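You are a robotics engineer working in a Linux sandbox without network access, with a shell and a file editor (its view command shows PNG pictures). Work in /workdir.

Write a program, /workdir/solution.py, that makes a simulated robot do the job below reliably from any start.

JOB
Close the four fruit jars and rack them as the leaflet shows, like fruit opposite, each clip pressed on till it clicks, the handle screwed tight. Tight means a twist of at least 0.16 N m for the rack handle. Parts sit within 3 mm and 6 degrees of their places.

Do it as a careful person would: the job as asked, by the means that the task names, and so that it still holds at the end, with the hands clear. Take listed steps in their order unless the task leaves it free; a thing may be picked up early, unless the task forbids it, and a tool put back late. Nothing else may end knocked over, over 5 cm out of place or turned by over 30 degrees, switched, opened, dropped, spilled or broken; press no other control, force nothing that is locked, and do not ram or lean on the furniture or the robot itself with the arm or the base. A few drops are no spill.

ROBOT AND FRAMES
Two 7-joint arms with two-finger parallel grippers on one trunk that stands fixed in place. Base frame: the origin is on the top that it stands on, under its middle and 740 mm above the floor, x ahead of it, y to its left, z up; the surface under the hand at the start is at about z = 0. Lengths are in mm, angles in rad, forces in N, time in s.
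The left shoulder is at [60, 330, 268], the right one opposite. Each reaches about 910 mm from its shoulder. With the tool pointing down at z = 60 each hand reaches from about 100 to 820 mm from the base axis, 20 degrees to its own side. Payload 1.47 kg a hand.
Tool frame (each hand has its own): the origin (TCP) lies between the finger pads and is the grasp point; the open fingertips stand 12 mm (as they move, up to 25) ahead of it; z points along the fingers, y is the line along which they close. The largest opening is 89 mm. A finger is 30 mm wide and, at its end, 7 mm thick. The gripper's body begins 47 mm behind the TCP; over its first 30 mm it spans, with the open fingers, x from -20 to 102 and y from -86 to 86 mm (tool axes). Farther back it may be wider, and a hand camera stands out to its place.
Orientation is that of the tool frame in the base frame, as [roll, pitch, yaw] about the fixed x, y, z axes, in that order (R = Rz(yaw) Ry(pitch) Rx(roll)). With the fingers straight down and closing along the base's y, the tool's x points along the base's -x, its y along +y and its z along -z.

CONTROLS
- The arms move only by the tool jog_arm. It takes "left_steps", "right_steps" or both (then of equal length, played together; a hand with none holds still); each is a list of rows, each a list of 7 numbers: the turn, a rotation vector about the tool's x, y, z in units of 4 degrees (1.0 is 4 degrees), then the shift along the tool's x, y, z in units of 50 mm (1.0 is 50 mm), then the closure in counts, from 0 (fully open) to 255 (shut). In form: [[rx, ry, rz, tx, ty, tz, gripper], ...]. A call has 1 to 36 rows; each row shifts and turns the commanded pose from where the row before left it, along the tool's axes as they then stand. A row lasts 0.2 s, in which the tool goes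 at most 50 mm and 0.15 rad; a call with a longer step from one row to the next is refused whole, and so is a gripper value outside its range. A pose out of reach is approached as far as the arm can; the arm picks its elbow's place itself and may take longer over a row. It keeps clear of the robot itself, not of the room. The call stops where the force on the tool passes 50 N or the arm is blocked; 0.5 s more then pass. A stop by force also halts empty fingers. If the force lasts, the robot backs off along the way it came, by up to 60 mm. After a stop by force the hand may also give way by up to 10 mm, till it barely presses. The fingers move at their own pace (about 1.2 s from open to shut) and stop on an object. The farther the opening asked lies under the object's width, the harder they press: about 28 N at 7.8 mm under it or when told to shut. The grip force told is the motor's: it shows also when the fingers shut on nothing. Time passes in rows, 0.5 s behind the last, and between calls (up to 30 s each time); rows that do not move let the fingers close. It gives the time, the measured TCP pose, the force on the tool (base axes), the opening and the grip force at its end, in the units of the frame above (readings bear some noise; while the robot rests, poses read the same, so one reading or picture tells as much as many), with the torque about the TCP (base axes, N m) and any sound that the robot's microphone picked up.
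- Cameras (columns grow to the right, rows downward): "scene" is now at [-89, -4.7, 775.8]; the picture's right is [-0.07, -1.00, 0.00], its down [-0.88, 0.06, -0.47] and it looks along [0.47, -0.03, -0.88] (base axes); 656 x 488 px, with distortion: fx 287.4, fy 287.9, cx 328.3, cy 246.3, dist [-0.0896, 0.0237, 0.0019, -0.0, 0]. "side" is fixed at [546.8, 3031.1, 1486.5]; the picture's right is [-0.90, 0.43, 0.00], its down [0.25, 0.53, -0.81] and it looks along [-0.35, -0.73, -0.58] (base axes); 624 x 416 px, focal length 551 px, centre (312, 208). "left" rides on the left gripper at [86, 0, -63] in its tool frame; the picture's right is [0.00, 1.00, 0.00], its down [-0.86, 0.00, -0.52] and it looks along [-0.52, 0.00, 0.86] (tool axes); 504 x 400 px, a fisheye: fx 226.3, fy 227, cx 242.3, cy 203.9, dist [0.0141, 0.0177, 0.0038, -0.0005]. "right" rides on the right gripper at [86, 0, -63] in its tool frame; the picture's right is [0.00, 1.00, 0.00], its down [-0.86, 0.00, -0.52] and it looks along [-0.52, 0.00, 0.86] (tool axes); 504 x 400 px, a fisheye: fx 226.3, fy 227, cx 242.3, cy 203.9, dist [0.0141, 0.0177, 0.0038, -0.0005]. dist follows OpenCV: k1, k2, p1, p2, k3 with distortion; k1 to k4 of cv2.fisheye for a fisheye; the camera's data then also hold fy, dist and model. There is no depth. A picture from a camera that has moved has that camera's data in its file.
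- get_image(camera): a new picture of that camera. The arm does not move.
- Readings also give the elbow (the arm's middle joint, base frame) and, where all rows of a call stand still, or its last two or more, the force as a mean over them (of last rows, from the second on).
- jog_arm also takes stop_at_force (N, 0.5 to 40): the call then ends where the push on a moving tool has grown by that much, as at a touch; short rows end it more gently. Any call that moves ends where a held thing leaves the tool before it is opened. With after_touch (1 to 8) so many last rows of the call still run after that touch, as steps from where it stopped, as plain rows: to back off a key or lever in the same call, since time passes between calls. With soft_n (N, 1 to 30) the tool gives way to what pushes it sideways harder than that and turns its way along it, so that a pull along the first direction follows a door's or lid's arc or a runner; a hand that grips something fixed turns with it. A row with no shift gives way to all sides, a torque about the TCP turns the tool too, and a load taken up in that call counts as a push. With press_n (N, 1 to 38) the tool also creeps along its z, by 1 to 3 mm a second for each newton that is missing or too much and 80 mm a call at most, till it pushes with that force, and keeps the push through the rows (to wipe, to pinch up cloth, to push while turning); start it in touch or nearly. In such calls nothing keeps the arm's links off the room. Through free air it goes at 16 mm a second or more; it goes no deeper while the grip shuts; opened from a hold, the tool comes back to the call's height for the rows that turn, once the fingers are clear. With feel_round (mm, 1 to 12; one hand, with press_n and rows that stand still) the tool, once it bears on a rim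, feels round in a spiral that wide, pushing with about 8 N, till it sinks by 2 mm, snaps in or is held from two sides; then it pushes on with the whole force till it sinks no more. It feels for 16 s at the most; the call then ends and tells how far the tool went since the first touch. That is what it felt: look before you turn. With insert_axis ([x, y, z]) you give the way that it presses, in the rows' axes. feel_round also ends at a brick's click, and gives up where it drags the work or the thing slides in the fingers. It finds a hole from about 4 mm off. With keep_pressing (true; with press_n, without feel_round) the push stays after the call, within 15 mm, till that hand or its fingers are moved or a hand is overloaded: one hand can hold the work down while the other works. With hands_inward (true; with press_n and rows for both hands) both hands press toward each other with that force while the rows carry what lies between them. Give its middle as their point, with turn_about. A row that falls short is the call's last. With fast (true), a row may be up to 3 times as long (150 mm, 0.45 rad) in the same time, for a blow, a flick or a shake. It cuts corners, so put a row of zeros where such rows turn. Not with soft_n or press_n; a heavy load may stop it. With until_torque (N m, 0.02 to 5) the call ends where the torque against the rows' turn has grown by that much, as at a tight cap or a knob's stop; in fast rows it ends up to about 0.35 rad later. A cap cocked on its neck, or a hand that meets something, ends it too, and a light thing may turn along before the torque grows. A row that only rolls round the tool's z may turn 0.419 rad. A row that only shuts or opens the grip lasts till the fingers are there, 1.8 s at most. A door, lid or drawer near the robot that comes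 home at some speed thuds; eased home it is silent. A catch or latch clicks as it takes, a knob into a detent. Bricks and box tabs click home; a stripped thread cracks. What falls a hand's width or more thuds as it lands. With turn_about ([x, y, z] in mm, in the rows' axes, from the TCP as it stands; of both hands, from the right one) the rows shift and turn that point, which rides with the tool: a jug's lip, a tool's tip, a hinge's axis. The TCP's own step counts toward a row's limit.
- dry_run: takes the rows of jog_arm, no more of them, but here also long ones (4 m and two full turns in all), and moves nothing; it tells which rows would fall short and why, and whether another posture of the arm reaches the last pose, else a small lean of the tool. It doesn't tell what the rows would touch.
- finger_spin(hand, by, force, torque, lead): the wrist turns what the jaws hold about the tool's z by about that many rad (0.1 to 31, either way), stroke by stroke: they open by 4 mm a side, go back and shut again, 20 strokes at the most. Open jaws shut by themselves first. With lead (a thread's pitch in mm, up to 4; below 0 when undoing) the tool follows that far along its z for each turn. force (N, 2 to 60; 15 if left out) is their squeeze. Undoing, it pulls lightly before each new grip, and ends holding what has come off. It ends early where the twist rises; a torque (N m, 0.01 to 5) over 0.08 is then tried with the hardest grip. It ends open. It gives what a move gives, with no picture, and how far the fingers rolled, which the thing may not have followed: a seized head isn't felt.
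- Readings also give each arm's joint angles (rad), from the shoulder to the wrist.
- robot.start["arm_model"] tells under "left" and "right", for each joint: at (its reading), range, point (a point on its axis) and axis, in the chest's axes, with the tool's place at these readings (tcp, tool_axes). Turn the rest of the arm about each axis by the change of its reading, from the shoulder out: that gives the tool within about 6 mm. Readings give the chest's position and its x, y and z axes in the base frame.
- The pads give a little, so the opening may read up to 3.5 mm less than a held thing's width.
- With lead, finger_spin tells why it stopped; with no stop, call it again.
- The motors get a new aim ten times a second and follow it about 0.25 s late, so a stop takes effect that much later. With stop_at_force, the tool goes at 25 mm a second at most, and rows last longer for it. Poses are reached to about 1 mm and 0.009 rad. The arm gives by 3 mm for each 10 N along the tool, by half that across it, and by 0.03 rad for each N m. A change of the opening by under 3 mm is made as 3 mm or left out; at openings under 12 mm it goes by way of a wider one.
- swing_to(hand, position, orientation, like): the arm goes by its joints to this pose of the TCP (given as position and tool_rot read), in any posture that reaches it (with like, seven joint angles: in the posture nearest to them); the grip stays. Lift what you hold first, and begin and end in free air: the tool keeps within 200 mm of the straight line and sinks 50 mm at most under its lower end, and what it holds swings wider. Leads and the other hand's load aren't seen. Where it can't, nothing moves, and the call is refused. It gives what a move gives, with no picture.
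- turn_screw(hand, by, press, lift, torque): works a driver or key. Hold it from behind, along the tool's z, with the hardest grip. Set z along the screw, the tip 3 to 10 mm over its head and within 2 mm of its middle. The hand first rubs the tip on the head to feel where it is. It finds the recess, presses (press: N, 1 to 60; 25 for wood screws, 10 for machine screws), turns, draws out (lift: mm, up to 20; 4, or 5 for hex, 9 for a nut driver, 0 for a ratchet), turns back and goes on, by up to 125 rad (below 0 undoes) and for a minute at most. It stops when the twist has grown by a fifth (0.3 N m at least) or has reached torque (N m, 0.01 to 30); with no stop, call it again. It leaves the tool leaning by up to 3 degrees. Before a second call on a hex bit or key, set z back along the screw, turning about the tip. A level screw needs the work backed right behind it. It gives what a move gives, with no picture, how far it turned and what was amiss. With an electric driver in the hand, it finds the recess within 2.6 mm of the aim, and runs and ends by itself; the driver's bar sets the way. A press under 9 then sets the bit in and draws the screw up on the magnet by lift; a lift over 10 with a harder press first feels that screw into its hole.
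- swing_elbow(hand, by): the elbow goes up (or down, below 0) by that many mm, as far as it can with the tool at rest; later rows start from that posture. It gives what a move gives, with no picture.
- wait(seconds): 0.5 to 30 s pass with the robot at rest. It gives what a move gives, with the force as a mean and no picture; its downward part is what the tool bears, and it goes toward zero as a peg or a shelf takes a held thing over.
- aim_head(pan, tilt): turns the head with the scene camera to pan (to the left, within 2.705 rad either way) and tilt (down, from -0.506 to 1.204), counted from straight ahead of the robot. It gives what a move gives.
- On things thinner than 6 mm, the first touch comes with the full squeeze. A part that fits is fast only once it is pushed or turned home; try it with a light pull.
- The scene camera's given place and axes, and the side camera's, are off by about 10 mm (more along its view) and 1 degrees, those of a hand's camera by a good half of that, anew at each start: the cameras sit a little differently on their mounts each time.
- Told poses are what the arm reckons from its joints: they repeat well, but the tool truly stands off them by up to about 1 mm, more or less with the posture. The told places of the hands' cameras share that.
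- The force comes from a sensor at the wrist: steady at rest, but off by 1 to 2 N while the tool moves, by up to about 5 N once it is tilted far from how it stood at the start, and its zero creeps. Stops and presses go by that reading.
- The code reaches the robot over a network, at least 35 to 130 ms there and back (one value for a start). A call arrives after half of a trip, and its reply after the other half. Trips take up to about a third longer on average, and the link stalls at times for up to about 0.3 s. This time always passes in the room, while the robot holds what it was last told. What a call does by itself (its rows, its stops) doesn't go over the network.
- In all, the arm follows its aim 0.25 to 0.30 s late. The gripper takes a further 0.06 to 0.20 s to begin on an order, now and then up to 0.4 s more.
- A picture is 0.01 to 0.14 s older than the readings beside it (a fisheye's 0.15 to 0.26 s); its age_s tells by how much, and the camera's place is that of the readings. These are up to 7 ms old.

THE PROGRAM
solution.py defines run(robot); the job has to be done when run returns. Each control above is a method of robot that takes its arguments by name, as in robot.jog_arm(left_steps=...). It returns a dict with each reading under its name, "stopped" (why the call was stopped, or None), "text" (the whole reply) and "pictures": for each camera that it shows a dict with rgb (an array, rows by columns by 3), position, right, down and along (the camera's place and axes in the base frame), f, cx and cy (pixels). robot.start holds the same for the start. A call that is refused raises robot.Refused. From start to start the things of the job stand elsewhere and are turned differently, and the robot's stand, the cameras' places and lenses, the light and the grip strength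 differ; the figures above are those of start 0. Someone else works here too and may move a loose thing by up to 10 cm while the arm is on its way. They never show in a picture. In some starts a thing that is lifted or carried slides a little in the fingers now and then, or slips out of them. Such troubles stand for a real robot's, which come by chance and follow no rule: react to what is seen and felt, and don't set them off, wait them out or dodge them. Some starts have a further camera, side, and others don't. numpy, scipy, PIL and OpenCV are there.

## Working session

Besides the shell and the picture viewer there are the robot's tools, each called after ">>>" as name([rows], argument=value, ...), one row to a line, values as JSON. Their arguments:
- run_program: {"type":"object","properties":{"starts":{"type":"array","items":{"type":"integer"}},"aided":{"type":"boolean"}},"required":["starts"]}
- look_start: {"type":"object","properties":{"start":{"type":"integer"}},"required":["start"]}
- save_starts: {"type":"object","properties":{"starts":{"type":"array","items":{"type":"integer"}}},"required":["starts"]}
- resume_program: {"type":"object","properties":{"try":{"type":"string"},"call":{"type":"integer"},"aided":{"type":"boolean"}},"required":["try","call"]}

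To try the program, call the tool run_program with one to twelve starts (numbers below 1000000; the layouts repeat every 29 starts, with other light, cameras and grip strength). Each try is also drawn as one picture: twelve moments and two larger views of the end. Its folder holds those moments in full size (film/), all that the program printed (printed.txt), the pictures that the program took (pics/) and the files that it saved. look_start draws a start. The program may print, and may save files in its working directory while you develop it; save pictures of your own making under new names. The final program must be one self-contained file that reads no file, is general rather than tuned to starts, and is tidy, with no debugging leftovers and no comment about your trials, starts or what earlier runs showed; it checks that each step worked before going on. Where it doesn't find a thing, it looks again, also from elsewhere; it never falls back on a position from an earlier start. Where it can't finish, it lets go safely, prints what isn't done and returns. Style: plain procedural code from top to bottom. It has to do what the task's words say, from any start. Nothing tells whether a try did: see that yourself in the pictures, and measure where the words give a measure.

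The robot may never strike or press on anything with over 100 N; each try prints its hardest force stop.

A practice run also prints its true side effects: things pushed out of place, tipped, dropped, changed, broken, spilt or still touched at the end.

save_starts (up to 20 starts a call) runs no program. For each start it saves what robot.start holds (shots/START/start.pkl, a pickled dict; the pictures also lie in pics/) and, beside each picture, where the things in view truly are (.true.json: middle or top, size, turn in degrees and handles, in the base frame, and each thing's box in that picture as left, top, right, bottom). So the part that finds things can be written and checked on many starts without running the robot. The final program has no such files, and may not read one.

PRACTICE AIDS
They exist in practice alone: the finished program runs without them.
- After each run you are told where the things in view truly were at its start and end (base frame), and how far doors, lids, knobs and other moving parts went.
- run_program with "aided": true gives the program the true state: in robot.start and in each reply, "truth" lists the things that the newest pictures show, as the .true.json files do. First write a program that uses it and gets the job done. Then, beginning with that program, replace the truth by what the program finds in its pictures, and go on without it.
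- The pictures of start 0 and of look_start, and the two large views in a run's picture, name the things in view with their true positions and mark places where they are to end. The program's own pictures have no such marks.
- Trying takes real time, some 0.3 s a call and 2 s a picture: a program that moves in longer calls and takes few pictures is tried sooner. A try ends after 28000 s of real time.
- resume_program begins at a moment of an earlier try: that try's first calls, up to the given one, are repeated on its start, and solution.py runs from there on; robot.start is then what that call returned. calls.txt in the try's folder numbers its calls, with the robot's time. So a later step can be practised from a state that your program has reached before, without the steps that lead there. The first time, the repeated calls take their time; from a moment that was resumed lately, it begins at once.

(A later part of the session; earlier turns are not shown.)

```bash
cd /workdir && cat src/p6_carry.py
```

```text
# ---------------------------------------------------------------- grips

def tilt_of(part):
    return tipped([part.get("tilt", (0, 0))])[0]


def frame_of(part):
    """A part's own frame: the middle of its underside and its axes, as if it stood upright."""
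    if part["kind"] == "handle":
        y = unit(np.cross(-part["stem"], part["axis"]))
        return part["at"] + HANDLE_LENGTH * part["stem"], np.array([np.cross(y, -part["stem"]), y, -part["stem"]]).T
    rot = tilt_of(part) @ turn(UP, part.get("yaw", 0))
    if part.get("standing", True):
        return part["at"], rot
    if part.get("way") == "upturned":
        return part["at"] + HEIGHTS[part["kind"]] * UP, rot @ turn((1, 0, 0), 180)
    if part["kind"] in ON_SIDE:
        back, height = ON_SIDE[part["kind"]]
        return part["at"] - back * rot[:, 1] + height * UP, rot @ turn((1, 0, 0), -90)
    return part["at"] - 57 * rot[:, 0] + 26 * UP, rot @ turn((0, 1, 0), 87)


def part_at(kind, at, rot):
    """The part whose own frame is (at, rot), set down on the bench."""
    part = {"kind": kind, "at": at_height(at, 0), "yaw": bearing(rot[:, 0]), "standing": rot[2, 2] > 0.7}
    if kind == "handle":
        part.update(at=at + HANDLE_LENGTH * rot[:, 2], stem=-rot[:, 2], axis=rot[:, 0])
    elif kind in ON_SIDE and abs(rot[2, 2]) > 0.7:
        part["way"] = "standing" if part["standing"] else "upturned"
    elif kind in ON_SIDE:
        part.update(at=at_height(at + ON_SIDE[kind][0] * rot[:, 2], 0), yaw=bearing(rot[:, 2]) - 90, way="lying")
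    elif not part["standing"]:
        part.update(at=at_height(at + 57 * rot[:, 2], 0), yaw=bearing(rot[:, 2]))
    return part


def balls_of(kind):
    """A part as balls (x, y, z, radius) in its own frame."""
    if kind == "handle":
        return np.array([(x, 0, HANDLE_LENGTH, 11) for x in range(-24, 25, 12)]
                        + [(0, 0, z, 13 if z < 15 else 7) for z in range(9, 126, 9)])
    if kind == "clip":
        return np.array([(x, 0, 27, 9) for x in range(-28, 29, 8)] + [(0, 0, 36, 10)]
                        + [(x, 0, z, 9) for x in (-29, 29) for z in (7, 17)])
    rings = {"ring": [(25.5, 1.5, 20, 5)], "lid": [(22, 7, 12, 9), (9, 7, 4, 10)]}.get(
        kind, [(20, 8, 10, 9), (0, 30, 1, 29), (22, 59, 12, 10), (0, 52, 1, 22)])
    return np.concatenate([np.c_[circle(radius, z, count), np.full(count, size)] for radius, z, count, size in rings])


def pinches(tip, closing, approach, size, opening, cost, floor=1.2, **more):
    """The two ways of shutting the fingers on something of that size, their tips' middle at tip or above the floor."""
    options = []
    for y in (closing, -closing):
        r = np.array([np.cross(y, approach), y, approach]).T
        lowest = tip[2] - 15 * abs(r[2, 0]) - (opening / 2 + 7) * abs(r[2, 1])
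        p = tip - approach * (tip_reach(size) + max(0, floor - lowest) / max(-approach[2], 0.1))
        options.append({"p": p, "r": r, "back": -HOVER * approach, "size": size, "opening": opening, "cost": cost,
                        "rests": False, "final": True, **more})
    return options


def round_grips(part):
    """Jars are taken by the flange, lids by the rim, and rings by their wall."""
    options, at = [], part["at"]
    if not part.get("standing", True):
        mouth, across = heading(part["yaw"]), heading(part["yaw"] + 90)
        for tilt in (30, 22, 10, 0, -25):
            approach = turn(across, tilt) @ -UP
            options += pinches(at - 30 * mouth + 27.5 * UP + 11 * approach, across, approach, 52, 72, (30 - tilt) / 20)
        return options
    for yaw in range(0, 360 if part["kind"] == "ring" else 180, 15):
        across = heading(yaw)
        if part["kind"] == "ring":
            options += pinches(at + 23.2 * across, across, -UP, 10.4, 22, 0, 0, rests=True)
            for tilt in (-18, 18):
                approach = turn(across, tilt) @ -UP
                tip = at + 25.3 * across + 10.5 * unit(approach * (1, 1, 0)) + 4.6 * UP
                for opening in (20, 14):
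                    options += pinches(tip, across, approach, 6.5, opening, 8 - opening / 4, 0, rests=True, final=False)
            continue
        for tilt in (0, -15, 15, -30, 30, -42, 42):
            approach = turn(across, tilt) @ -UP
            if part["kind"] == "lid":
                tip = at + 2 * UP + 9 * unit(approach * (1, 1, 0)) + 15 * abs(np.sin(np.radians(tilt))) * UP
            else:
                tip = at + 57 * UP + 22 * approach
            for opening in (76, 67):
                options += pinches(tip, across, approach, 56.8, opening, abs(tilt) / 15 + (76 - opening) / 12)
    if part["kind"] in JARS and at[2] > 4:
        return [{**option, "back": HOVER * UP} for option in options]
    if np.any(part.get("tilt")) or over_rack(part):
        rot = tilt_of(part)
        plumb = [{**o, "p": o["p"] + (rot - np.eye(3)) @ at_height(o["p"] - at, 0), "cost": 1}
                 for o in options if part["kind"] == "ring" and o["final"]]
        options = plumb + [{**o, "p": at + rot @ (o["p"] - at), "r": rot @ o["r"], "back": rot @ o["back"]}
                           for o in options]
        return [{**o, "cost": o["cost"] + sunk(o)} for o in options if sunk(o) < 4 - world["margin"]]
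    return options


def righting_grips(part):
    """Grips that lay an upturned lid or clip on its side, or lay flat a lid that stands on its rim."""
    options, is_lid = [], part["kind"] == "lid"
    for yaw in part["yaw"] + np.arange(0, 360 if part["way"] == "upturned" else 1, 30 if is_lid else 180):
        at, rot = frame_of({**part, "yaw": yaw})
        for tilt in np.radians((0, 22, 30, 60, 68)):
            sin, cos = np.sin(tilt), np.cos(tilt)
            if not is_lid:
                tip, approach = (0, 6.8 - 15 * cos, 14), (0, sin, cos)
            elif part["way"] == "upturned":
                tip, approach = (0, 9, 12 - 15 * sin), (0, sin, cos)
            else:
                tip, approach = (0, 9, 2 + 15 * cos), (0, cos, -sin)
            options += pinches(at + rot @ tip, rot[:, 0], rot @ approach, 56.8 if is_lid else 64.4, 76,
                               4 * abs(cos - 0.86), yaw=yaw)
    return options


def sunk(option):
    """How far a grip's fingertips would be in the bench, the board or the rack's frame."""
    tips = np.array([(x, side * y, tip_reach(option["size"])) for x in range(-15, 16, 5) for side in (-1, 1)
                     for y in np.arange(option["size"] / 2, option["opening"] / 2 + 8, 2)])
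    tips = option["p"] + tips @ option["r"].T
    return max(0, (floor_under(tips) - tips[:, 2]).max())


def clip_grips(clip):
    """A standing clip is pressed on by its hump, from above; the other grips serve to stand it up or shift it."""
    options, at = [], clip["at"]
    along, legs = heading(clip["yaw"]), heading(clip["yaw"] - 90)
    if clip["standing"]:
        options += pinches(at + 29.3 * UP, along, -UP, 14.8, 28, 0, rests=True)
        for tilt in range(-45, 46, 15):
            options += pinches(at + 30 * UP, along, turn(along, tilt) @ -UP, 14.8, 26, 1, 30, final=False)
            options += pinches(at + 24 * UP, legs, turn(legs, tilt) @ -UP, 16, 28, 1, final=False)
        return options
    for tilt in (30, 22, 40, 15, 0, -15, -30, -40):
        cos, sin = np.cos(np.radians(tilt)), np.sin(np.radians(tilt))
        approach, height = sin * legs - cos * UP, (1.2 + 15 * abs(sin)) * UP
        for opening in (78, 72):
            cost = abs(tilt - 30) / 25 + (78 - opening) / 6
            options += pinches(at + (27 - 15 * cos) * legs + height, along, approach, 64.4, opening, cost)
        if -15 <= tilt <= 22:
            back = 2 + 15 * cos + 16 * max(-sin, 0) / cos
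            options += pinches(at - back * legs + height, along, approach, 14.8, 26, 3.5)
        options += pinches(at - 6.5 * legs + height, legs, sin * along - cos * UP, 13.5, 26, 2 + abs(tilt) / 30,
                           final=False)
    return options


def handle_grips(handle):
    """A standing handle is taken by its bar, a lying one by its stem; an end of the bar serves to shift it."""
    at, rot = frame_of(handle)
    if handle["standing"]:
        return pinches(handle["at"] + 20.4 * handle["stem"], rot[:, 1], handle["stem"], 18.4, 44, 0,
                       final=not over_rack(handle))
    options, stem = [], rot[:, 2]
    for roll in (0, -15, 15, -30, 30, -45, 45):
        closing = turn(stem, roll) @ unit(np.cross(UP, stem))
        for pitch in (30, 15, 0, -20, -40):
            approach = turn(closing, pitch) @ np.cross(closing, stem)
            for length in (90, 70, 50, 35):
                for depth in (7, 3):
                    cost = abs(roll) / 25 + (30 - pitch) / 30 + (90 - length) / 30 + (7 - depth) / 5
                    grips = pinches(at + length * stem + depth * approach, closing, approach, 10, 22, cost)
                    options += [o for o in grips if (o["p"] - at - length * stem) @ approach > -23.5]
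    for outward in (rot[:, 0], -rot[:, 0]):
        down = np.cross(outward, stem) * np.sign(np.cross(stem, outward)[2])
        for tilt in np.radians((0, 15, 30)):
            approach = np.cos(tilt) * down - np.sin(tilt) * outward
            options += pinches(handle["at"] + 22.5 * outward + 7 * down, stem, approach, 18.4, 30, 3, final=False)
    return options


def grips_of(part):
    if part.get("way") == "upturned" or (part["kind"], part.get("way")) == ("lid", "lying"):
        return righting_grips(part)
    return {"clip": clip_grips, "handle": handle_grips}.get(part["kind"], round_grips)(part)


def as_load(part, option, p, r):
    """How a part sits in a tool that has shut on it at the pose (p, r)."""
    at, rot = frame_of({**part, "yaw": option["yaw"]} if "yaw" in option else part)
    load = {"kind": part["kind"], "size": option["size"], "opening": option["opening"],
            "level": part["kind"] in JARS and part.get("standing", True),
            "extras": {key: part[key] for key in ("top",) if key in part}}
    return seated(load, (at - p) @ r, r.T @ rot)


def seated(load, at, rot):
    balls = balls_of(load["kind"])
    return {**load, "at": at, "rot": rot, "balls": np.c_[at + balls[:, :3] @ rot.T, balls[:, 3]]}


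# ---------------------------------------------------------------- places

def all_round(at, rot, cost=0.0, step=30):
    """A place (at, rot, cost) for a part, turned every way about the upright."""
    return [(at, turn(UP, yaw) @ rot, cost) for yaw in range(0, 360, step)]


def free_spots(part, righted):
    """Places on the bare bench within easy reach for a part, as it is or righted by a quarter turn."""
    grid = bench_grid((140, 560), (-520, 380), 20, 15).reshape(-1, 3)
    room = 55 + gap_to_room(grid[:, None], np.array([55.0]), [part])
    reach = {side: np.linalg.norm(grid[:, :2] - (60, side * 330), axis=1) for side in (-1, 1)}
    cost = ((95 - room) / 10 + np.linalg.norm(grid - world["rack"]["at"], axis=1) / 250
            + np.maximum(0, 250 - np.linalg.norm(grid, axis=1)) / 25
            + 3 * (not righted) * (np.linalg.norm(grid - part["at"], axis=1) < 80)
            + sum(weight * (np.maximum(0, reach[side] - 540) + np.maximum(0, 280 - reach[side])) / 60
                  for side, weight in ((-1, 1.0), (1, 0.3))))
    spots = []
    for i in np.argsort(cost):
        if room[i] > 45 and on_bench(grid[i], 50) and all(apart(grid[i], spot) > 70 for spot, _ in spots):
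            spots.append((grid[i], cost[i]))
    rot = frame_of({**part, "tilt": (0, 0)})[1]
    if righted:
        rot = turn((1, 0, 0), -90 * (part.get("way") == "upturned"))
    elif part["kind"] == "handle":
        rot = swung_onto(rot[:, 2], UP if part["standing"] else rot[:, 2] * (1, 1, 0)) @ rot
    height = {"handle": 10, "clip": 8, "lid": 28.5}.get(part["kind"], 26)
    if abs(rot[2, 2]) > 0.7:
        height = HEIGHTS[part["kind"]] if rot[2, 2] < 0 else 0
    middle = balls_of(part["kind"])[:, :3].mean(0) * (0, 0, 1)
    places = [(at_height(spot - turned @ middle, height), turned, cost)
              for spot, cost in spots[:6] for _, turned, _ in all_round(spot, rot)]
    return with_room_to_grip(part, places) if places and not righted else places


def with_room_to_grip(part, places):
    """The places, dearer where the hand would lack the room to take the part up again."""
    ats, rots = (np.array([place[k] for place in places]) for k in (0, 1))
    gaps = [np.full(len(places), np.inf)]
    for option in sorted(grips_of(part), key=lambda option: (not option["final"], option["cost"]))[:2]:
        load = as_load(part, option, option["p"], option["r"])
        r = rots @ load["rot"].T
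        gaps.append(hand_gap(ats - r @ load["at"], r, option["opening"], [part]))
    return [(at, rot, cost + max(0, 8 - gap) / 2) for (at, rot, cost), gap in zip(places, np.min(gaps, 0))]


def rack_places(kind, socket):
    """The places for a part on the stack in a socket, or for the handle on the stud."""
    rack = world["rack"]
    at = at_height(rack["at"] if kind == "handle" else sockets()[socket], RESTS[kind])
    return all_round(at, turn(UP, rack["yaw"] + 90), step=180 if kind == "clip" else 20)


def put_options(load, places, skip=()):
    """The tool poses that hold the load a little above each of the places, where it has room."""
    options = []
    for number, (at, rot, cost) in enumerate(places):
        r = rot @ load["rot"].T
        options.append({"p": at - r @ load["at"] + 8 * UP, "r": r, "back": (HOVER - 8) * UP, "cost": cost,
                        "opening": load["opening"], "place": number})
    if not options:
        return []
    p, r = (np.array([option[key] for option in options]) for key in "pr")
    room = np.minimum(gap_to_room(*place_balls(load["balls"], p, r), [world["rack"], *skip]),
                      bench_gap(p, r, load["opening"]) - 2)
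    return [option for option, gap in zip(options, room) if gap > 7 + world["margin"]]


def style_of(load):
    """What matters about a grip when the part may be put down turned any way."""
    return (load["opening"], *np.round(load["at"] / 4), *np.round(load["rot"][:, 2] * 10))


def plan_hand(hand, part, grips, places, skip):
    """The grips, best first, with which this hand can take a part and put it at one of the places."""
    puts, good = {}, []
    for _ in range(5):
        ranked = rank_poses(hand, grips, skip)
        for option in ranked:
            style = style_of(option["load"])
            if style not in puts and not (good and sum(map(bool, puts.values())) >= 3):
                puts[style] = rank_poses(hand, put_options(option["load"], places, [part]), [part], most=24)
            if puts.get(style):
                onward = min(put["cost"] / 2 + 0.5 * max(0, abs(put["q"][4] - option["q"][4]) - 1.5) ** 2
                             * (1 + 4 * option["load"]["level"]) for put in puts[style])
                good.append({**option, "cost": option["cost"] + onward})
        if not ranked or any(option["cost"] < 7 for option in good):
            break
        grips = [option for option in grips if style_of(option["load"]) not in puts]
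        puts = {}
    return sorted(good, key=lambda option: option["cost"])


def plan_pick(part, places, final, ignore=()):
    """The hand, and its grips best first, that can take a part and put it at one of the places."""
    grips = []
    for option in grips_of(part):
        doubt = sum(3 * (abs(option["r"][:, 1] @ r[:, 1]) > 0.9) + 2 * (angle_between(option["r"], r) < 25)
                    for p, r in world["failed grips"] if np.linalg.norm(option["p"] - p) < 15)
        if doubt < 10 and (option["final"] or not final):
            grips.append({**option, "cost": option["cost"] + doubt,
                          "load": as_load(part, option, option["p"], option["r"])})
    skip = [part, *ignore] + parts_of("board") * (part["kind"] == "ring" or bool(np.any(part.get("tilt"))))
    plans = []
    for hand in sorted(HANDS, key=lambda hand: hand != state["working"]):
        if not state[hand]["mount"].any() or (plans and plans[0][2] < 4):
            continue
        good = plan_hand(hand, part, grips, places, skip)
        if good:
            plans.append((hand, good, good[0]["cost"] + (hand != state["working"])))
    return min(plans, key=lambda plan: plan[2])[:2] if plans else None


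def plan_move(part, places):
    """The hand, the grips and the goal for a part's next move; None if there is none.

    A standing part goes straight to its places. One that doesn't is first righted on a free spot,
    and one that is hard to get at, or has fallen onto something, is first shifted as it is.
    """
    if (part["at"][2] < 4 or part["kind"] in ("ring", "handle")) and not np.any(part.get("tilt")):
        goal = places if part.get("standing", True) else free_spots(part, True)
        plan = plan_pick(part, goal, True)
        if plan:
            return *plan, goal
    goal = free_spots(part, False)
    plan = plan_pick(part, goal, False)
    return plan and (*plan, goal)


# ---------------------------------------------------------------- picking up and setting down

def see_again(view, part):
    """The part as a close view shows it, near where it was thought to be; None if it isn't there."""
    kind = part["kind"]
    if kind == "clip":
        seen = fit_clip([view], (*part["at"][:2], part["yaw"]), part["way"], 9, part["at"][2])
        return seen if seen["score"] > 0.19 else None
    if kind in JARS and not part.get("standing", True):
        seen = fit_fallen_jar([view], (*part["at"][:2], part["yaw"]), 9, 20)
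        return {**seen, "kind": kind} if seen["score"] > 0.4 else None
    if part.get("way") == "lying":
        return part
    if kind != "handle":
        tilt = part.get("tilt", (0, 0))
        rise = 6 * (kind == "ring" and not np.any(tilt))
        seen = fit_jar([view], part, 12) if kind in JARS else fit_round([view], kind, part["at"], 12, rise, tilt)
        return seen if seen["score"] > 0.25 else None
    bar = blue_blob(view, part["at"], 50)
    if bar is None or apart(bar[0], part["at"]) > 12:
        return None
    if not part["standing"] or over_rack(part):
        return part if apart(bar[0], part["at"]) < 4 else None
    foot = fit_round([view], "foot", at_height(bar[0], 0), 4.6)
    return {**part, "at": at_height(foot["at"] if foot["score"] > 0.4 else bar[0], HANDLE_LENGTH),
            "axis": heading(bar[1]) * np.sign(heading(bar[1]) @ part["axis"])}


def check_grip(hand):
    load, width = state[hand]["load"], reading(hand, "grip_width")
    if width < 3:
        lose_load(hand)
    if abs(width - load["size"]) > 3.5:
        load["size"] = width
        raise Trouble(f"the {load['kind']} sits askew in the fingers")


def aim_at(hand, part, grips):
    """Hover over a part for the first of the grips that can be reached, and fit that grip to a last look."""
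    take_turn(hand)
    grip(hand, OPEN if part["kind"] == "handle" else grips[0]["opening"])
    option = hover_at(hand, grips, f"the {part['kind']}")
    seen, just_found = see_again(take_view(hand), part), part.pop("just found", False)
    if seen is None and not just_found:
        forget(part)
        miss(part["kind"], part["at"], "isn't where it was")
    world["failed grips"].append((option["p"], option["r"]))
    old_at, old_rot = frame_of(part)
    part.update(seen or {})
    at, rot = frame_of(part)
    p, r = at + rot @ old_rot.T @ (option["p"] - old_at), rot @ old_rot.T @ option["r"]
    if hand_gap(p[None], r[None], option["opening"], option["skip"])[0] < world["margin"] - 3:
        raise Trouble(f"the {part['kind']} has moved")
    check_reach(hand, p + 2 * r[:, 2], r)
    if state[hand]["opening"] != option["opening"]:
        grip(hand, option["opening"])
    return {**option, "p": p, "r": r}


def pick(hand, part, grips):
    """Take a part and lift it."""
    part["tries"] = part.get("tries", 0) + 1
    option = aim_at(hand, part, grips)
    p, r = option["p"], option["r"]
    state["retreat"] = p + option["back"]
    glide(hand, p + option["back"], r)
    if settle(hand, p - 7 * r[:, 2], r) and feel(hand, (12 if option["rests"] else 7) * r[:, 2], 3):
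        shift(hand, -0.4 * r[:, 2])
    forget(part)
    if (pose(hand)[0] - p) @ r[:, 2] < (-5 if option["rests"] else -3):
        miss(part["kind"], part["at"], "doesn't let the fingers down")
    if abs(grip(hand, 0) - option["size"]) > 3.5:
        grip(hand, option["opening"])
        miss(part["kind"], part["at"], "isn't between the fingers")
    state[hand]["load"] = as_load(part, option, *((p, r) if option["rests"] else pose(hand)))
    shift(hand, option["back"], step=12.0)
    state["retreat"] = None
    check_grip(hand)
    world["failed grips"].pop()


def carry_to(hand, places, what, extra_cost=lambda q: 0):
    """Bring the load over the best of the places, and return that place's number."""
    ranked = rank_poses(hand, put_options(state[hand]["load"], places))
    option = hover_at(hand, sorted(ranked, key=lambda option: option["cost"] + extra_cost(option["q"])), what)
    check_grip(hand)
    return option["place"]


def touch_down(hand, at, rot, clear, depth=5):
    """Lower the load from clear above a place until it rests; returns how far above the place that is."""
    load = state[hand]["load"]
    r = rot @ load["rot"].T
    p = at - r @ load["at"]
    if state[hand]["aim"][0][2] < p[2] + clear:
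        glide(hand, at_height(state[hand]["aim"][0], p[2] + clear))
    glide(hand, at_height(p, min(state[hand]["aim"][0][2], p[2] + max(clear, CLEAR_HEIGHT - at[2]))), r)
    state["retreat"] = p + HOVER * UP
    rests = not settle(hand, p + clear * UP, r, load["at"]) or feel(hand, -(clear + depth) * UP, 2.5)
    check_grip(hand)
    if not rests:
        state[hand]["load"] = seated(load, load["at"] + depth * UP @ r, load["rot"])
        raise Trouble(f"the {load['kind']} finds nothing to rest on")
    return pose(hand)[0][2] - p[2]


def take_up_slide(hand, at, rot, high):
    """Feel on the ledge beside its place how far the load has slid down in the fingers, and allow for that."""
    load, r = state[hand]["load"], state[hand]["aim"][1]
    ledge = LEDGES[load["kind"]]
    slid = touch_down(hand, at + 7 * r[:, 1], rot, high + ledge + 4) - ledge
    if slid > 18:
        raise Trouble(f"something is in the {load['kind']}'s way")
    if slid > 1.5:
        state[hand]["load"] = seated(load, load["at"] - slid * UP @ r, load["rot"])
    return slid > 1.5


def seat_load(hand, at, rot, spacing):
    """Lower the load into its place; where it lands high, try round about, so far apart."""
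    kind = state[hand]["load"]["kind"]
    ledge, seated_below, highs = LEDGES[kind], 8.0 if kind in JARS else 2.2, []
    for hop, aside in enumerate([0 * UP, *circle(spacing, 0, 6), *circle(1.85 * spacing, 0, 12)]):
        high = touch_down(hand, at + aside, rot, ledge + (5 if hop else 16))
        if high > (ledge + 1.5 if hop else seated_below) and take_up_slide(hand, at, rot, high):
            high = touch_down(hand, at + aside, rot, ledge + 5)
        if high < -1.5 and kind == "handle":
            raise Trouble("the handle has missed the stud")
        if high <= seated_below:
            return
        highs.append(high)
    if kind == "lid" and np.allclose(highs, ledge, atol=1):
        state[hand]["load"]["extras"].update(way="upturned", standing=False)
        raise Trouble("the lid is upside down")
    raise Trouble(f"the {kind} won't go down into its place")


def let_go(hand, opening):
    """Open the fingers, draw them back along their own line, and rise."""
    state[hand]["load"] = state["retreat"] = None
    grip(hand, opening)
    z = state[hand]["aim"][1][:, 2]
    shift(hand, -WITHDRAW * z, step=12.0)
    shift(hand, (HOVER + WITHDRAW * z[2]) * UP)


def see_foot(hand):
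    """If the load is the handle, hanging by its bar, work out from the place of its foot how it leans."""
    load, (p, r) = state[hand]["load"], pose(hand)
    if load["kind"] != "handle" or load["rot"][2, 2] > -0.9:
        return
    foot = fit_round([take_view(hand)], "foot", p + r @ load["at"], 24)
    if foot["score"] > 0.4:
        at, bar = (foot["at"] - p) @ r, load["at"] + HANDLE_LENGTH * load["rot"][:, 2]
        state[hand]["load"] = seated(load, at, swung_onto(load["rot"][:, 2], bar * (1, 0, 1) - at) @ load["rot"])


def set_down(hand, places):
    """Put the load on the bench at one of the places; it is a known part again."""
    at, rot, _ = places[carry_to(hand, places, "a free spot")]
    see_foot(hand)
    touch_down(hand, at, rot, 24, 22)
    load, (p, r) = state[hand]["load"], pose(hand)
    part = part_at(load["kind"], at_height(p + r @ load["at"], at[2]), r @ load["rot"])
    world["parts"].append({**part, **load["extras"]})
    if part["kind"] == "handle":
        state[hand]["load"] = None
        grip(hand, load["size"] + 5)
    let_go(hand, load["opening"] + 14 * (part["kind"] == "handle"))


def shift_part(part):
    """Put a part on a free spot as it is; tells whether there was a way to."""
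    goal = free_spots(part, False)
    plan = plan_pick(part, goal, False)
    if plan:
        pick(plan[0], part, plan[1])
        set_down(plan[0], goal)
    return bool(plan)


def make_room(part):
    """Shift a neighbour that keeps the hands from a part; failing that, make do with less room."""
    racked = [(apart(socket, part["at"]), k) for k, socket in enumerate(sockets())
              if 0 < len(world["rack"]["stacks"][k]) < len(LAYERS)]
    if racked and min(racked)[0] < BY_SOCKET and part["kind"] not in JARS:
        loosen(min(racked)[1])
        forget(part)
        world["sought"] = (part["kind"], part["at"])
        raise Trouble(f"a jar has to make way for the {part['kind']}")
    spots = free_spots(part, False)
    loose = [known for known in world["parts"] if known is not part and known["kind"] not in ("rack", "board")]
    for neighbour in sorted(loose, key=lambda known: apart(known["at"], part["at"]))[:3]:
        if plan_pick(part, spots, False, [neighbour]) and shift_part(neighbour):
            return
    world["failed grips"] = world["failed grips"][1:]
    world["margin"] = max(world["margin"] - 2.5, -6.5)
    raise Trouble(f"no hand can take the {part['kind']}")


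def loose_parts(kind):
    """The loose parts of a kind, in the order to try them; they are looked for if none is known."""
    for thorough in (False, True):
        if not parts_of(kind):
            search_for(kind, thorough)
    if not parts_of(kind):
        if world["hidden"] == kind:
            world.update(hidden=None, sought=(kind, world["rack"]["at"]))
            for socket in range(len(SOCKETS)):
                loosen(socket)
        raise Trouble(f"no {kind} is to be seen")
    return sorted(parts_of(kind), key=lambda part: (part.get("tries", 0), "top" not in part, not part.get("standing"),
                                                    -part["at"][1]))


def fetch(kind, socket):
    """Pick up a part so that it can be put in its place in the rack; returns the hand that holds it."""
    for moves in range(6):
        parts, places = loose_parts(kind), rack_places(kind, socket)
        if strays():
            raise Trouble("the rack has to be cleared first")
        if moves >= 3:
            world["margin"] = max(world["margin"] - 2.5, -6.5)
        for part in parts:
            plan = plan_move(part, places)
            if plan:
                hand, grips, goal = plan
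                pick(hand, part, grips)
                if goal is places:
                    return hand
                set_down(hand, goal)
                break
        else:
            make_room(parts[0])
    raise Trouble(f"the {kind} can't be brought to its place")
```

```bash
cd /workdir && cat src/p1_motion.py
```

```text
"""Close four fruit jars and rack them: jars, rings, lids, clips, then the handle.

Lengths are in mm and forces in N. A pose is a pair (position, rotation matrix).
"""
import cv2
import numpy as np
from scipy import ndimage
from scipy.optimize import least_squares
from scipy.spatial.transform import Rotation

HANDS = ("left", "right")
UP = np.array([0.0, 0.0, 1.0])
DOWN = np.diag([-1.0, 1.0, -1.0])
OPEN = 88.8
CAMERA_AT = np.array([86.0, 0.0, -63.0])
SIGHT_LINE = np.array([-0.342, 0.0, 0.9397])  # from the camera, clear of the fingers
LENS_EDGE = 0.47  # cosine of the widest angle at which a hand's camera is of use
MAST = np.array([(20 - 0.15 * z, 0, z, 55) for z in range(10, 850, 70)], float)
BASES = np.array([(60, y, z, 68) for y in (-330, 330) for z in range(10, 200, 45)], float)
TRUNK = np.r_[MAST, BASES]
WALL_GAP = 18.0  # the wall stands at least this far off the bench's edge
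STAND_DEPTH = 195.0  # from the leaflets' feet to the bench's back edge
LEAFLET_LEAN, LEAFLET_TOP = np.radians(20), 325.0
FIXED_POSTS = np.array([(60, 330, 66, 12), (60, 330, 52, 190), (60, -330, 66, 12), (60, -330, 52, 190),
                        (0, 0, 60, 200)], float)
CLUTTER_AREA, CELL = ((-60, 760), (-850, 750)), 6.0
HANDLE_LENGTH = 134.6  # from its foot to the middle of its bar
HOVER = 85.0  # how far above its work a hand stops to look
CLEAR_HEIGHT = 104.0  # a load this high up clears all that stands in the rack
BY_SOCKET = 75.0  # a racked jar may be in the way of taking a part that is this near
WITHDRAW = 40.0  # how far open fingers draw back from a part, along their own line

SOCKETS = np.array([(44, 44, 8), (-44, 44, 8), (-44, -44, 8), (44, -44, 8)], float)
HOLES = np.array([s + (x, y, 0) for s in SOCKETS for x, y in ((0, 0), (14, 0), (0, 14), (-14, 0), (0, -14))])
JARS = ("cherry", "plum")
LAYERS = (JARS * 2, ("ring",) * 4, ("lid",) * 4, ("clip",) * 4)  # what goes onto the four sockets, in this order
SEATS = {"cherry": 8, "plum": 8, "ring": 68.5, "lid": 71, "clip": 58}  # the height of a racked part's underside
RESTS = {**SEATS, "ring": 77, "clip": 59.4, "handle": 21.8}  # where that is when the part first bears on something
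LEDGES = {"cherry": 14, "plum": 14, "lid": 6, "handle": 7.2}  # how much higher it rests beside its place
HEIGHTS = {"cherry": 69, "plum": 69, "ring": 3, "lid": 14, "clip": 41.5}
ON_SIDE = {"clip": (28.5, 8), "lid": (7, 28.5)}  # lying: from its underside to its place, and its axis's height
STUD_TOP = 28.6

state = {}  # the robot, its last reading, and per hand: model, aim, opening, load, camera
world = {}  # what has been seen: walls, obstacles, the rack and the parts


class Trouble(Exception):
    """A step did not work out; the caller may look again and retry."""


class Missing(Exception):
    """A part is not at its place or not in the fingers; it has to be looked for."""


def miss(kind, place, reason):
    state["missing"] = (kind, place)
    raise Missing(f"the {kind} {reason}")


# ---------------------------------------------------------------- geometry

def turn(axis, degrees):
    return Rotation.from_rotvec(np.asarray(axis, float) * np.radians(degrees)).as_matrix()


def swung_onto(a, b):
    """The smallest rotation that turns the direction a into b."""
    return Rotation.align_vectors([unit(b)], [unit(a)])[0].as_matrix()


def tipped(tilts):
    """Rotations for rows of tilts, in degrees about the x and y axes."""
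    return Rotation.from_rotvec(np.c_[tilts, np.zeros(len(tilts))], degrees=True).as_matrix()


def unit(v):
    return v / (np.linalg.norm(v, axis=-1, keepdims=True) + 1e-12)


def heading(degrees):
    return np.array([np.cos(np.radians(degrees)), np.sin(np.radians(degrees)), 0.0])


def bearing(v):
    return float(np.degrees(np.arctan2(v[1], v[0])))


def at_height(p, z):
    return np.array([p[0], p[1], z], float)


def apart(p, q):
    return float(np.hypot(p[0] - q[0], p[1] - q[1]))


def angle_between(r0, r1):
    return float(np.degrees(Rotation.from_matrix(r0.T @ r1).magnitude()))


def tip_reach(width):
    """How far the fingertips stand ahead of the TCP at this opening."""
    return float(np.interp(width, [0, 6, 16, 26, 37, 47, 58, 68, 78, 89],
                           [23.9, 24.3, 24.8, 24.6, 23.9, 23.0, 21.2, 18.8, 15.8, 11.8]))


# ---------------------------------------------------------------- kinematics

def load_arm(start, hand):
    model = start["arm_model"][hand]
    chest = np.array(start["chest position"])
    axes = unit(np.array(model["axis"]))
    cross = np.array([np.cross(np.eye(3), axis) for axis in axes])
    return {"at": np.array(model["at"]), "range": np.array(model["range"]), "axes": axes,
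            "points": np.array(model["point"]) + chest, "cross": cross, "cross2": cross @ cross,
            "tcp": np.array(model["tcp"]) + chest, "side": float(np.sign(axes[0, 2])),
            "tool": Rotation.from_matrix(np.array(model["tool_axes"]).T).as_matrix()}


def forward(hand, q):
    """Tool positions, tool rotations, joint points and joint axes for rows of joint angles."""
    arm = state[hand]["arm"]
    change = (np.atleast_2d(q) - arm["at"])[:, :, None, None]
    n = len(change)
    rot, shift = np.tile(np.eye(3), (n, 1, 1)), np.zeros((n, 3))
    points, axes = np.empty((n, 7, 3)), np.empty((n, 7, 3))
    for j in range(7):
        points[:, j] = rot @ arm["points"][j] + shift
        axes[:, j] = rot @ arm["axes"][j]
        rot = rot @ (np.eye(3) + np.sin(change[:, j]) * arm["cross"][j]
                     + (1 - np.cos(change[:, j])) * arm["cross2"][j])
        shift = points[:, j] - rot @ arm["points"][j]
    return rot @ arm["tcp"] + shift, rot @ arm["tool"], points, axes


def inverse(hand, p, r, q, steps=25):
    """Joint angles for the poses (p, r) from the guesses q; the third joint keeps its guess."""
    q = np.array(np.atleast_2d(q), float)
    for _ in range(steps):
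        now_p, now_r, points, axes = forward(hand, q)
        twist = Rotation.from_matrix(r @ now_r.transpose(0, 2, 1)).as_rotvec()
        error = np.concatenate([(p - now_p) / 300, twist], 1)
        jac = np.concatenate([np.cross(axes, now_p[:, None] - points) / 300, axes], 2)
        jac[:, 2] = 0
        gram = jac.transpose(0, 2, 1) @ jac + 3e-4 * np.eye(6)
        step = (jac @ np.linalg.solve(gram, error[..., None]))[..., 0]
        q += step * np.minimum(1, 0.5 / (np.abs(step).max(1, keepdims=True) + 1e-9))
    q[:, ::2] = (q[:, ::2] + np.pi) % (2 * np.pi) - np.pi
    return q, (np.abs(error).max(1) < 2e-3) & (limit_margin(hand, q) > 0.1)


def limit_margin(hand, q):
    limits = state[hand]["arm"]["range"]
    return np.minimum(q - limits[:, 0], limits[:, 1] - q).min(-1)


def postures(hand, p, r):
    """Elbow-up postures for the poses (p, r): their joint angles and the pose each belongs to."""
    arm = state[hand]["arm"]
    wrist = p - 250 * r[:, :, 2] - arm["points"][0]
    facing = arm["side"] * np.arctan2(wrist[:, 1], wrist[:, 0])
    styles = [(0.0, 0.0)] + [(s * swivel, s * roll) for s in (1, -1)
                             for swivel, roll in ((0, 1.6), (0.5, 0), (1.0, 0), (0.8, -2.8), (1.3, -2.6))]
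    guesses = np.array([[a - 0.8 * swivel, -0.2, swivel, 2.0, roll, 1.0 if abs(roll) < 2 else -0.8, 0.0]
                        for a in facing for swivel, roll in styles])
    index = np.repeat(np.arange(len(p)), len(styles))
    _, now_r, _, axes = forward(hand, guesses)
    twist = Rotation.from_matrix(r[index] @ now_r.transpose(0, 2, 1)).as_rotvec()
    guesses[:, 6] = (twist * axes[:, 6]).sum(1)
    q, good = inverse(hand, p[index], r[index], guesses)
    good &= (q[:, 3] > 0.55) & (np.abs(q[:, 0]) < 2.5)
    return q[good], index[good]


def awkwardness(hand, q):
    """A cost that is small for plain postures away from the joints' ends and full stretch."""
    return (0.5 * np.abs(q[:, 2]) + 0.3 * np.abs(q[:, 4]) + 4 * np.maximum(0, 0.45 - limit_margin(hand, q))
            + 2 * np.maximum(0, 1.0 - q[:, 3]) + np.maximum(0, 0.3 - q[:, 5]))


# ---------------------------------------------------------------- clearance

def hand_balls(width):
    """The gripper and its camera as balls (x, y, z, radius) in the tool frame."""
    tip, y = tip_reach(width), width / 2
    balls = [(0, 0, -150, 42), (0, 0, -112, 40), (86, 0, -72, 22), (48, 0, -92, 16), (0, 0, -67, 21),
             (-45, 0, -112, 18)]
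    for s in (-1, 1):
        balls += [(x, s * (y + 3.5), tip - back, 4) for x in (-11, 0, 11) for back in (4, 13)]
        balls += [(x, s * (y + 6), tip - 28, 7) for x in (-8, 8)]
        balls += [(0, s * (y + 10), tip - 46, 15), (0, s * (44 + y / 2), -62, 20), (0, s * 30, -80, 26)]
    return np.array(balls, float)


def place_balls(balls, p, r):
    centres = p[:, None] + np.einsum("nij,kj->nki", r, balls[:, :3])
    return centres, balls[:, 3]


def arm_balls(hand, q):
    """The arm's links as balls, from the shoulder to the wrist, and the tool poses."""
    p, r, points, axes = forward(hand, q)
    side = state[hand]["arm"]["side"]
    shoulder, elbow, wrist, flange = points[:, 1], points[:, 3], points[:, 5], points[:, 6]
    upper, fore, z = axes[:, 2] * side, axes[:, 4] * side, r[:, :, 2]
    a2, a4, a6 = axes[:, 1] * side, axes[:, 3] * side, axes[:, 5] * side
    root = wrist - 342.5 * fore
    balls = [(shoulder, 56), (shoulder + 85 * a2, 56), (shoulder + 85 * a2 + 80 * upper, 56),
             (shoulder + 25 * a2 + 135 * upper, 56), (shoulder + 190 * upper, 50),
             (shoulder + 250 * upper, 54), (elbow, 56), (elbow - 85 * a4, 56),
             (root + 70 * fore - 75 * a4, 56), (root + 120 * fore - 10 * a4, 54), (root + 180 * fore, 46),
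             (root + 235 * fore, 44), (root + 285 * fore - 60 * a6, 34), (wrist - 60 * a6, 42), (wrist, 48),
             (flange - 125 * z, 40), (flange - 90 * z, 47), (flange - 45 * z, 44)]
    return np.stack([c for c, _ in balls], 1), np.array([size for _, size in balls], float), p, r


def gap_to_room(centres, radii, skip=()):
    """Per row, the least gap from the balls to the walls, the leaflets, the clutter and the parts."""
    parts = [part for part in world["parts"] if not any(part is skipped for skipped in skip)]
    cells = (centres - (CLUTTER_AREA[0][0], CLUTTER_AREA[1][0], 0)) / CELL
    gap = ndimage.map_coordinates(world["clutter"], cells.transpose(2, 0, 1), order=1, mode="nearest")
    for planes in world["solids"] + [planes for part in parts for planes in solids_of(part)]:
        gap = np.minimum(gap, (centres @ planes[:, :3].T - planes[:, 3]).max(-1))
    for posts in [FIXED_POSTS[:2], FIXED_POSTS[2:4], FIXED_POSTS[4:]] + [np.array(posts_of(part)) for part in parts]:
        extent = np.ptp(posts[:, :2], axis=0).max() + posts[:, 2].max()
        near = ((np.abs(centres[..., :2] - posts[0, :2]).max(-1) < extent + radii + 40)
                & (centres[..., 2] < posts[:, 3].max() + radii + 40))
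        points = centres[near][:, None]
        side = np.hypot(points[..., 0] - posts[:, 0], points[..., 1] - posts[:, 1]) - posts[:, 2]
        above = points[..., 2] - posts[:, 3]
        outside = np.hypot(np.maximum(side, 0), np.maximum(above, 0))
        gap[near] = np.minimum(gap[near], (outside + np.minimum(np.maximum(side, above), 0)).min(1))
    return np.minimum((gap - radii).min(1), 40)


def gap_between(centres, radii, others, other_radii):
    distance = np.linalg.norm(centres[:, :, None] - others[..., None, :, :], axis=-1)
    return (distance - radii[:, None] - other_radii).min((1, 2))


def bench_gap(p, r, width):
    """How high the gripper, bar its fingers, stays above the bench."""
    centres, radii = place_balls(hand_balls(width), p, r)
    return (centres[:, :, 2] - radii)[:, radii > 10].min(1)


def hand_gap(p, r, width, skip=()):
    return np.minimum(gap_to_room(*place_balls(hand_balls(width), p, r), skip), bench_gap(p, r, width))


def arm_gap(hand, q):
    """The gap of the arm's links to the room, and of arm and gripper to the rest of the robot."""
    centres, radii, p, r = arm_balls(hand, q)
    gap = np.minimum(gap_to_room(centres[:, 2:], radii[2:]), (centres[:, 4:, 2] - radii[4:]).min(1)) - 8
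    balls = hand_balls(OPEN)
    grip, grip_radii = place_balls(balls[balls[:, 3] > 10], p, r)
    whole, whole_radii = np.concatenate([centres[:, 2:], grip], 1), np.r_[radii[2:], grip_radii]
    gap = np.minimum(gap, gap_between(whole[:, 10:], whole_radii[10:], centres[:, :5], radii[:5]) - 25)
    gap = np.minimum(gap, gap_between(whole[:, 8:], whole_radii[8:], BASES[:, :3], BASES[:, 3]) - 12)
    gap = np.minimum(gap, gap_between(grip, grip_radii, centres[:, 5:12], radii[5:12]))
    for refused in state[hand]["refused"]:
        gap = np.minimum(gap, 200 * np.abs((q - refused) * (1, 1, 1, 1, 0.6, 0.6, 0.4)).max(1) - 30)
    links, link_radii, other_p, other_r = arm_balls(other(hand), state[other(hand)]["rest"])
    fingers, finger_radii = place_balls(balls[balls[:, 3] > 10], other_p, other_r)
    rest = np.concatenate([links[0], fingers[0], MAST[2:, :3]])
    rest_radii = np.r_[link_radii, finger_radii, MAST[2:, 3] - 30]
    return np.minimum(gap, gap_between(whole, whole_radii, rest, rest_radii) - 28)


def travel_gaps(hand, q):
    """Per posture, the gaps of gripper and load to the room and the bench, the arm's gap, and one for tipping."""
    p, r, _, _ = forward(hand, q)
    load = state[hand]["load"]
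    balls = hand_balls(reading(hand, "grip_width"))
    balls = np.concatenate([balls[balls[:, 3] > 5], [[0, 0, 12, 16]]] + ([load["balls"]] if load else []))
    centres, radii = place_balls(balls, p, r)
    upright = r[:, 2] @ load["rot"][:, 2] if load and load["level"] else np.ones(len(q))
    return np.c_[gap_to_room(centres, radii), (centres[:, :, 2] - radii).min(1) - 50, arm_gap(hand, q),
                 (upright - np.cos(np.radians(11))) * 3000]


# ---------------------------------------------------------------- moving

def command(name, **arguments):
    try:
        reply = getattr(state["robot"], name)(**arguments)
    except state["robot"].Refused as refusal:
        raise Trouble(f"{name} was refused: {refusal}") from None
    if "left_position" in reply:
        state["reading"] = reply
    if reply.get("heard"):
        state["heard"] = True
    if "left the tool" in (reply.get("stopped") or "") and state[state["working"]]["load"]:
        lose_load(state["working"])
    return reply


def lose_load(hand):
    load, (p, r) = state[hand]["load"], pose(hand)
    state[hand]["load"] = None
    miss(load["kind"], p + r @ load["at"], "has slipped out of the fingers")


def reading(hand, name):
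    return state["reading"][f"{hand}_{name}"]


def joints(hand):
    return np.array(reading(hand, "joint angles"))


def pose(hand):
    return np.array(reading(hand, "position")), Rotation.from_euler("xyz", reading(hand, "tool_rot")).as_matrix()


def counts(width):
    return float(np.clip(255 * (1 - width / OPEN), 0, 255))


def grip(hand, width):
    """Drive the fingers to this opening (0: the hardest grip) and return the opening they reach."""
    state[hand]["opening"] = width
    reply = command("jog_arm", **{f"{hand}_steps": [[0, 0, 0, 0, 0, 0, counts(width)]]})
    if reply["stopped"]:
        state[hand]["aim"] = pose(hand)
    return reading(hand, "grip_width")


def rows_to(hand, p, r, step):
    """The rows that take the tool from where it is aimed to the pose (p, r) on a straight line."""
    p0, r0 = state[hand]["aim"]
    twist = Rotation.from_matrix(r0.T @ r).as_rotvec()
    n = int(np.clip(np.ceil(max(np.linalg.norm(p - p0) / step, np.linalg.norm(twist) / 0.1)), 1, 36))
    return [[*(np.degrees(twist / n) / 4).tolist(),
             *((p - p0) @ r0 @ Rotation.from_rotvec(twist * i / n).as_matrix() / n / 50).tolist(),
             counts(state[hand]["opening"])] for i in range(n)]


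def glide(hand, p, r=None, step=25.0, **options):
    """Move the tool on a straight line; returns the reply, whose "stopped" tells of a touch."""
    r = state[hand]["aim"][1] if r is None else r
    reply = command("jog_arm", **{f"{hand}_steps": rows_to(hand, p, r, step)}, **options)
    short = "out of reach" in reply["text"]
    state[hand]["aim"] = pose(hand) if reply["stopped"] or short else (np.array(p, float), r)
    if short and np.linalg.norm(pose(hand)[0] - p) > 3 and not reply["stopped"]:
        raise Trouble("the arm falls short")
    return reply


def check_reach(hand, p, r):
    if "fall short" in command("dry_run", **{f"{hand}_steps": rows_to(hand, p, r, 10.0)})["text"]:
        raise Trouble("the arm would fall short")


def settle(hand, p, r, point=0 * UP):
    """Go with care to a nearby pose, exact at a point of the tool; tells whether the way there was free."""
    if glide(hand, p, r, step=8.0, stop_at_force=8)["stopped"]:
        return False
    for _ in range(2):
        error = p - pose(hand)[0] + (r - pose(hand)[1]) @ point
        if np.linalg.norm(error) > 0.4:
            glide(hand, state[hand]["aim"][0] + error)
    return True


def shift(hand, way, **options):
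    return glide(hand, state[hand]["aim"][0] + way, **options)


def feel(hand, way, force):
    """Move slowly, stopping at a touch of about that force; tells whether there was one."""
    return bool(shift(hand, way, step=2.0, stop_at_force=force)["stopped"])


def line_of(q0, q1):
    return np.linspace(q0, q1, int(np.abs(q1 - q0).max() / 0.07) + 3)


def free_legs(hand, legs, floors, wanted):
    """Which straight legs in joint space keep the wanted distance; near tight ends less is asked."""
    if not legs:
        return np.zeros(0, bool)
    lines = [line_of(a, b) for a, b in legs]
    q = np.concatenate(lines)
    for end, gaps in floors:
        wanted = np.minimum(wanted, gaps - 2 + 25 * np.abs(q - end)[:, :6].max(1, keepdims=True))
    bad = (travel_gaps(hand, q) < wanted).any(1)
    return np.array([not part.any() for part in np.split(bad, np.cumsum([len(line) for line in lines])[:-1])])


def waypoints(hand, starts, ends, spread, random):
    """Postures scattered about and above the lines from some of the starts to some of the ends."""
    first, last = (random.choice(postures, 60) for postures in (starts, ends))
    share = random.uniform(0, 1, (60, 7))
    share[:30] = share[:30, :1].round()
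    via = first + share * (last - first)
    p, r, _, _ = forward(hand, via)
    p += random.normal(0, 150 * spread, p.shape) + UP * random.uniform(np.where(p[:, 2:] > 400, -150, 20), 200)
    load = state[hand]["load"]
    if load and load["level"]:
        r = np.array([turn(UP, bearing(x)) @ load["rot"].T for x in r @ load["rot"][:, 0]])
    via[:, 2] += random.normal(0, spread, 60)
    via, good = inverse(hand, p, r, via, 15)
    return via[good & (via[:, 1] > -1.1)]


def find_route(hand, goal):
    """Postures that lead to the goal: straight, else along two trees of paths grown from either end."""
    start, random = joints(hand), np.random.default_rng(0)
    floors = list(zip((start, goal), travel_gaps(hand, np.array([start, goal]))))
    if free_legs(hand, [(start, goal)], floors, 22.0)[0]:
        return [goal]
    trees = [[[start]], [[goal]]]
    tips = lambda paths: np.array([path[-1] for path in paths])
    for spread, wanted in ((0.15, 22), (0.4, 22), (0.8, 22), (0.4, 15), (0.6, 15), (0.3, 9), (0.6, 9), (0.8, 9)):
        via = waypoints(hand, *map(tips, trees), spread, random)
        via = via[travel_gaps(hand, via).min(1) > wanted] if len(via) else via
        for paths in trees:
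            grown = [paths[k] + [v] for v in via for k in np.argsort(np.abs(tips(paths) - v).sum(1))[:2]]
            free = free_legs(hand, [path[-2:] for path in grown], floors, wanted)
            paths += list({path[-1].tobytes(): path for path, ok in zip(grown, free) if ok}.values())
        routes = sorted(((a, b) for a in trees[0] for b in trees[1]), key=lambda pair: (
            2 * np.abs(pair[0][-1] - pair[1][-1]).sum() + np.abs(np.diff(pair[0] + pair[1][::-1], axis=0)).sum()))[:60]
        for (a, b), free in zip(routes, free_legs(hand, [(a[-1], b[-1]) for a, b in routes], floors, wanted)):
            if free:
                return (a + b[::-1][np.array_equal(a[-1], b[-1]):])[1:]
    raise Trouble("no clear way for the arm")


def travel(hand, goal, p, r):
    """Swing the arm through free air into the posture goal, which holds the tool at (p, r)."""
    stops = [joints(hand)]
    for q in find_route(hand, goal):
        line = line_of(stops[-1], q)
        places, turns, points, _ = forward(hand, line)
        paces = [np.linalg.norm(np.diff(track, axis=0), axis=1).sum() / most for track, most in (
            (places, 190), (points[:, 5], 150), (turns[:, :, 2], 0.55), (line[:, :6], 0.9), (line[:, 6:], 1.6))]
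        stops += list(np.linspace(stops[-1], q, int(max(paces)) + 2)[1:])
    places, turns, _, _ = forward(hand, np.array(stops))
    places[-1], turns[-1] = p, r
    for q, place, rot in list(zip(stops, places, turns))[1:]:
        try:
            reply = command("swing_to", hand=hand, position=place.tolist(), like=q.tolist(),
                            orientation=Rotation.from_matrix(rot).as_euler("xyz").tolist())
        except Trouble:
            state[hand]["refused"] = state[hand]["refused"][-7:] + [q]
            raise
        state[hand]["aim"] = pose(hand) if reply["stopped"] else (place, rot)
        if reply["stopped"]:
            raise Trouble(reply["stopped"])


def rank_poses(hand, options, skip=(), extra=0, most=40):
    """Sort out the options that the arm can take up; the best come first.

    An option holds the working pose "p", "r", the way "back" from it to where the hand hovers,
    the fingers' "opening" and a "cost". Those returned also hold the hovering posture "q", and
    a cost raised by tight gaps and awkward postures.
    """
    if not options:
        return []
    p, r, back, opening = (np.array([o[key] for o in options]) for key in ("p", "r", "back", "opening"))
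    away, gap = -WITHDRAW * r[:, :, 2], np.zeros(len(options))
    for width in set(opening):
        same = opening == width
        gap[same] = np.min([hand_gap((p + way)[same], r[same], width, skip)
                            for way in (0 * back, 0.15 * back, 0.5 * back, back, away)], 0)
    cost = np.array([o["cost"] for o in options]) + 12 / (np.maximum(gap, 0) + 2)
    order = [i for i in np.argsort(cost) if gap[i] >= world["margin"] + extra]
    ranked = []
    for first in range(0, min(len(order), 6 * most), most):
        chosen = np.array(order[first:first + most])
        low, index = postures(hand, p[chosen], r[chosen])
        if not len(low):
            continue
        index = chosen[index]
        high, good = inverse(hand, p[index] + back[index], r[index], low, 12)
        drawn, clear = inverse(hand, p[index] + away[index], r[index], low, 8)
        room = np.min([arm_gap(hand, q) for q in (low, high, drawn)], 0)
        total = (cost[index] + np.maximum(awkwardness(hand, low), awkwardness(hand, high))
                 + 10 / (np.maximum(room, 0) + 5) + 0.06 * np.abs(high - joints(hand)).sum(1))
        good &= clear & (room > 0) & (np.abs(high - low).max(1) < 1.0)
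        ranked += [{**options[index[k]], "q": high[k], "cost": total[k], "number": index[k], "skip": skip}
                   for k in np.flatnonzero(good)]
        if len({o["number"] for o in ranked}) >= 6:
            break
    return sorted(ranked, key=lambda o: o["cost"])


def hover_at(hand, ranked, what):
    """Travel to the hovering pose of the first option that works, and return that option."""
    reason = "out of reach"
    for option in ranked[:6]:
        try:
            travel(hand, option["q"], option["p"] + option["back"], option["r"])
            return option
        except Trouble as trouble:
            reason = str(trouble)
    raise Trouble(f"can't get to {what}: {reason}")
```

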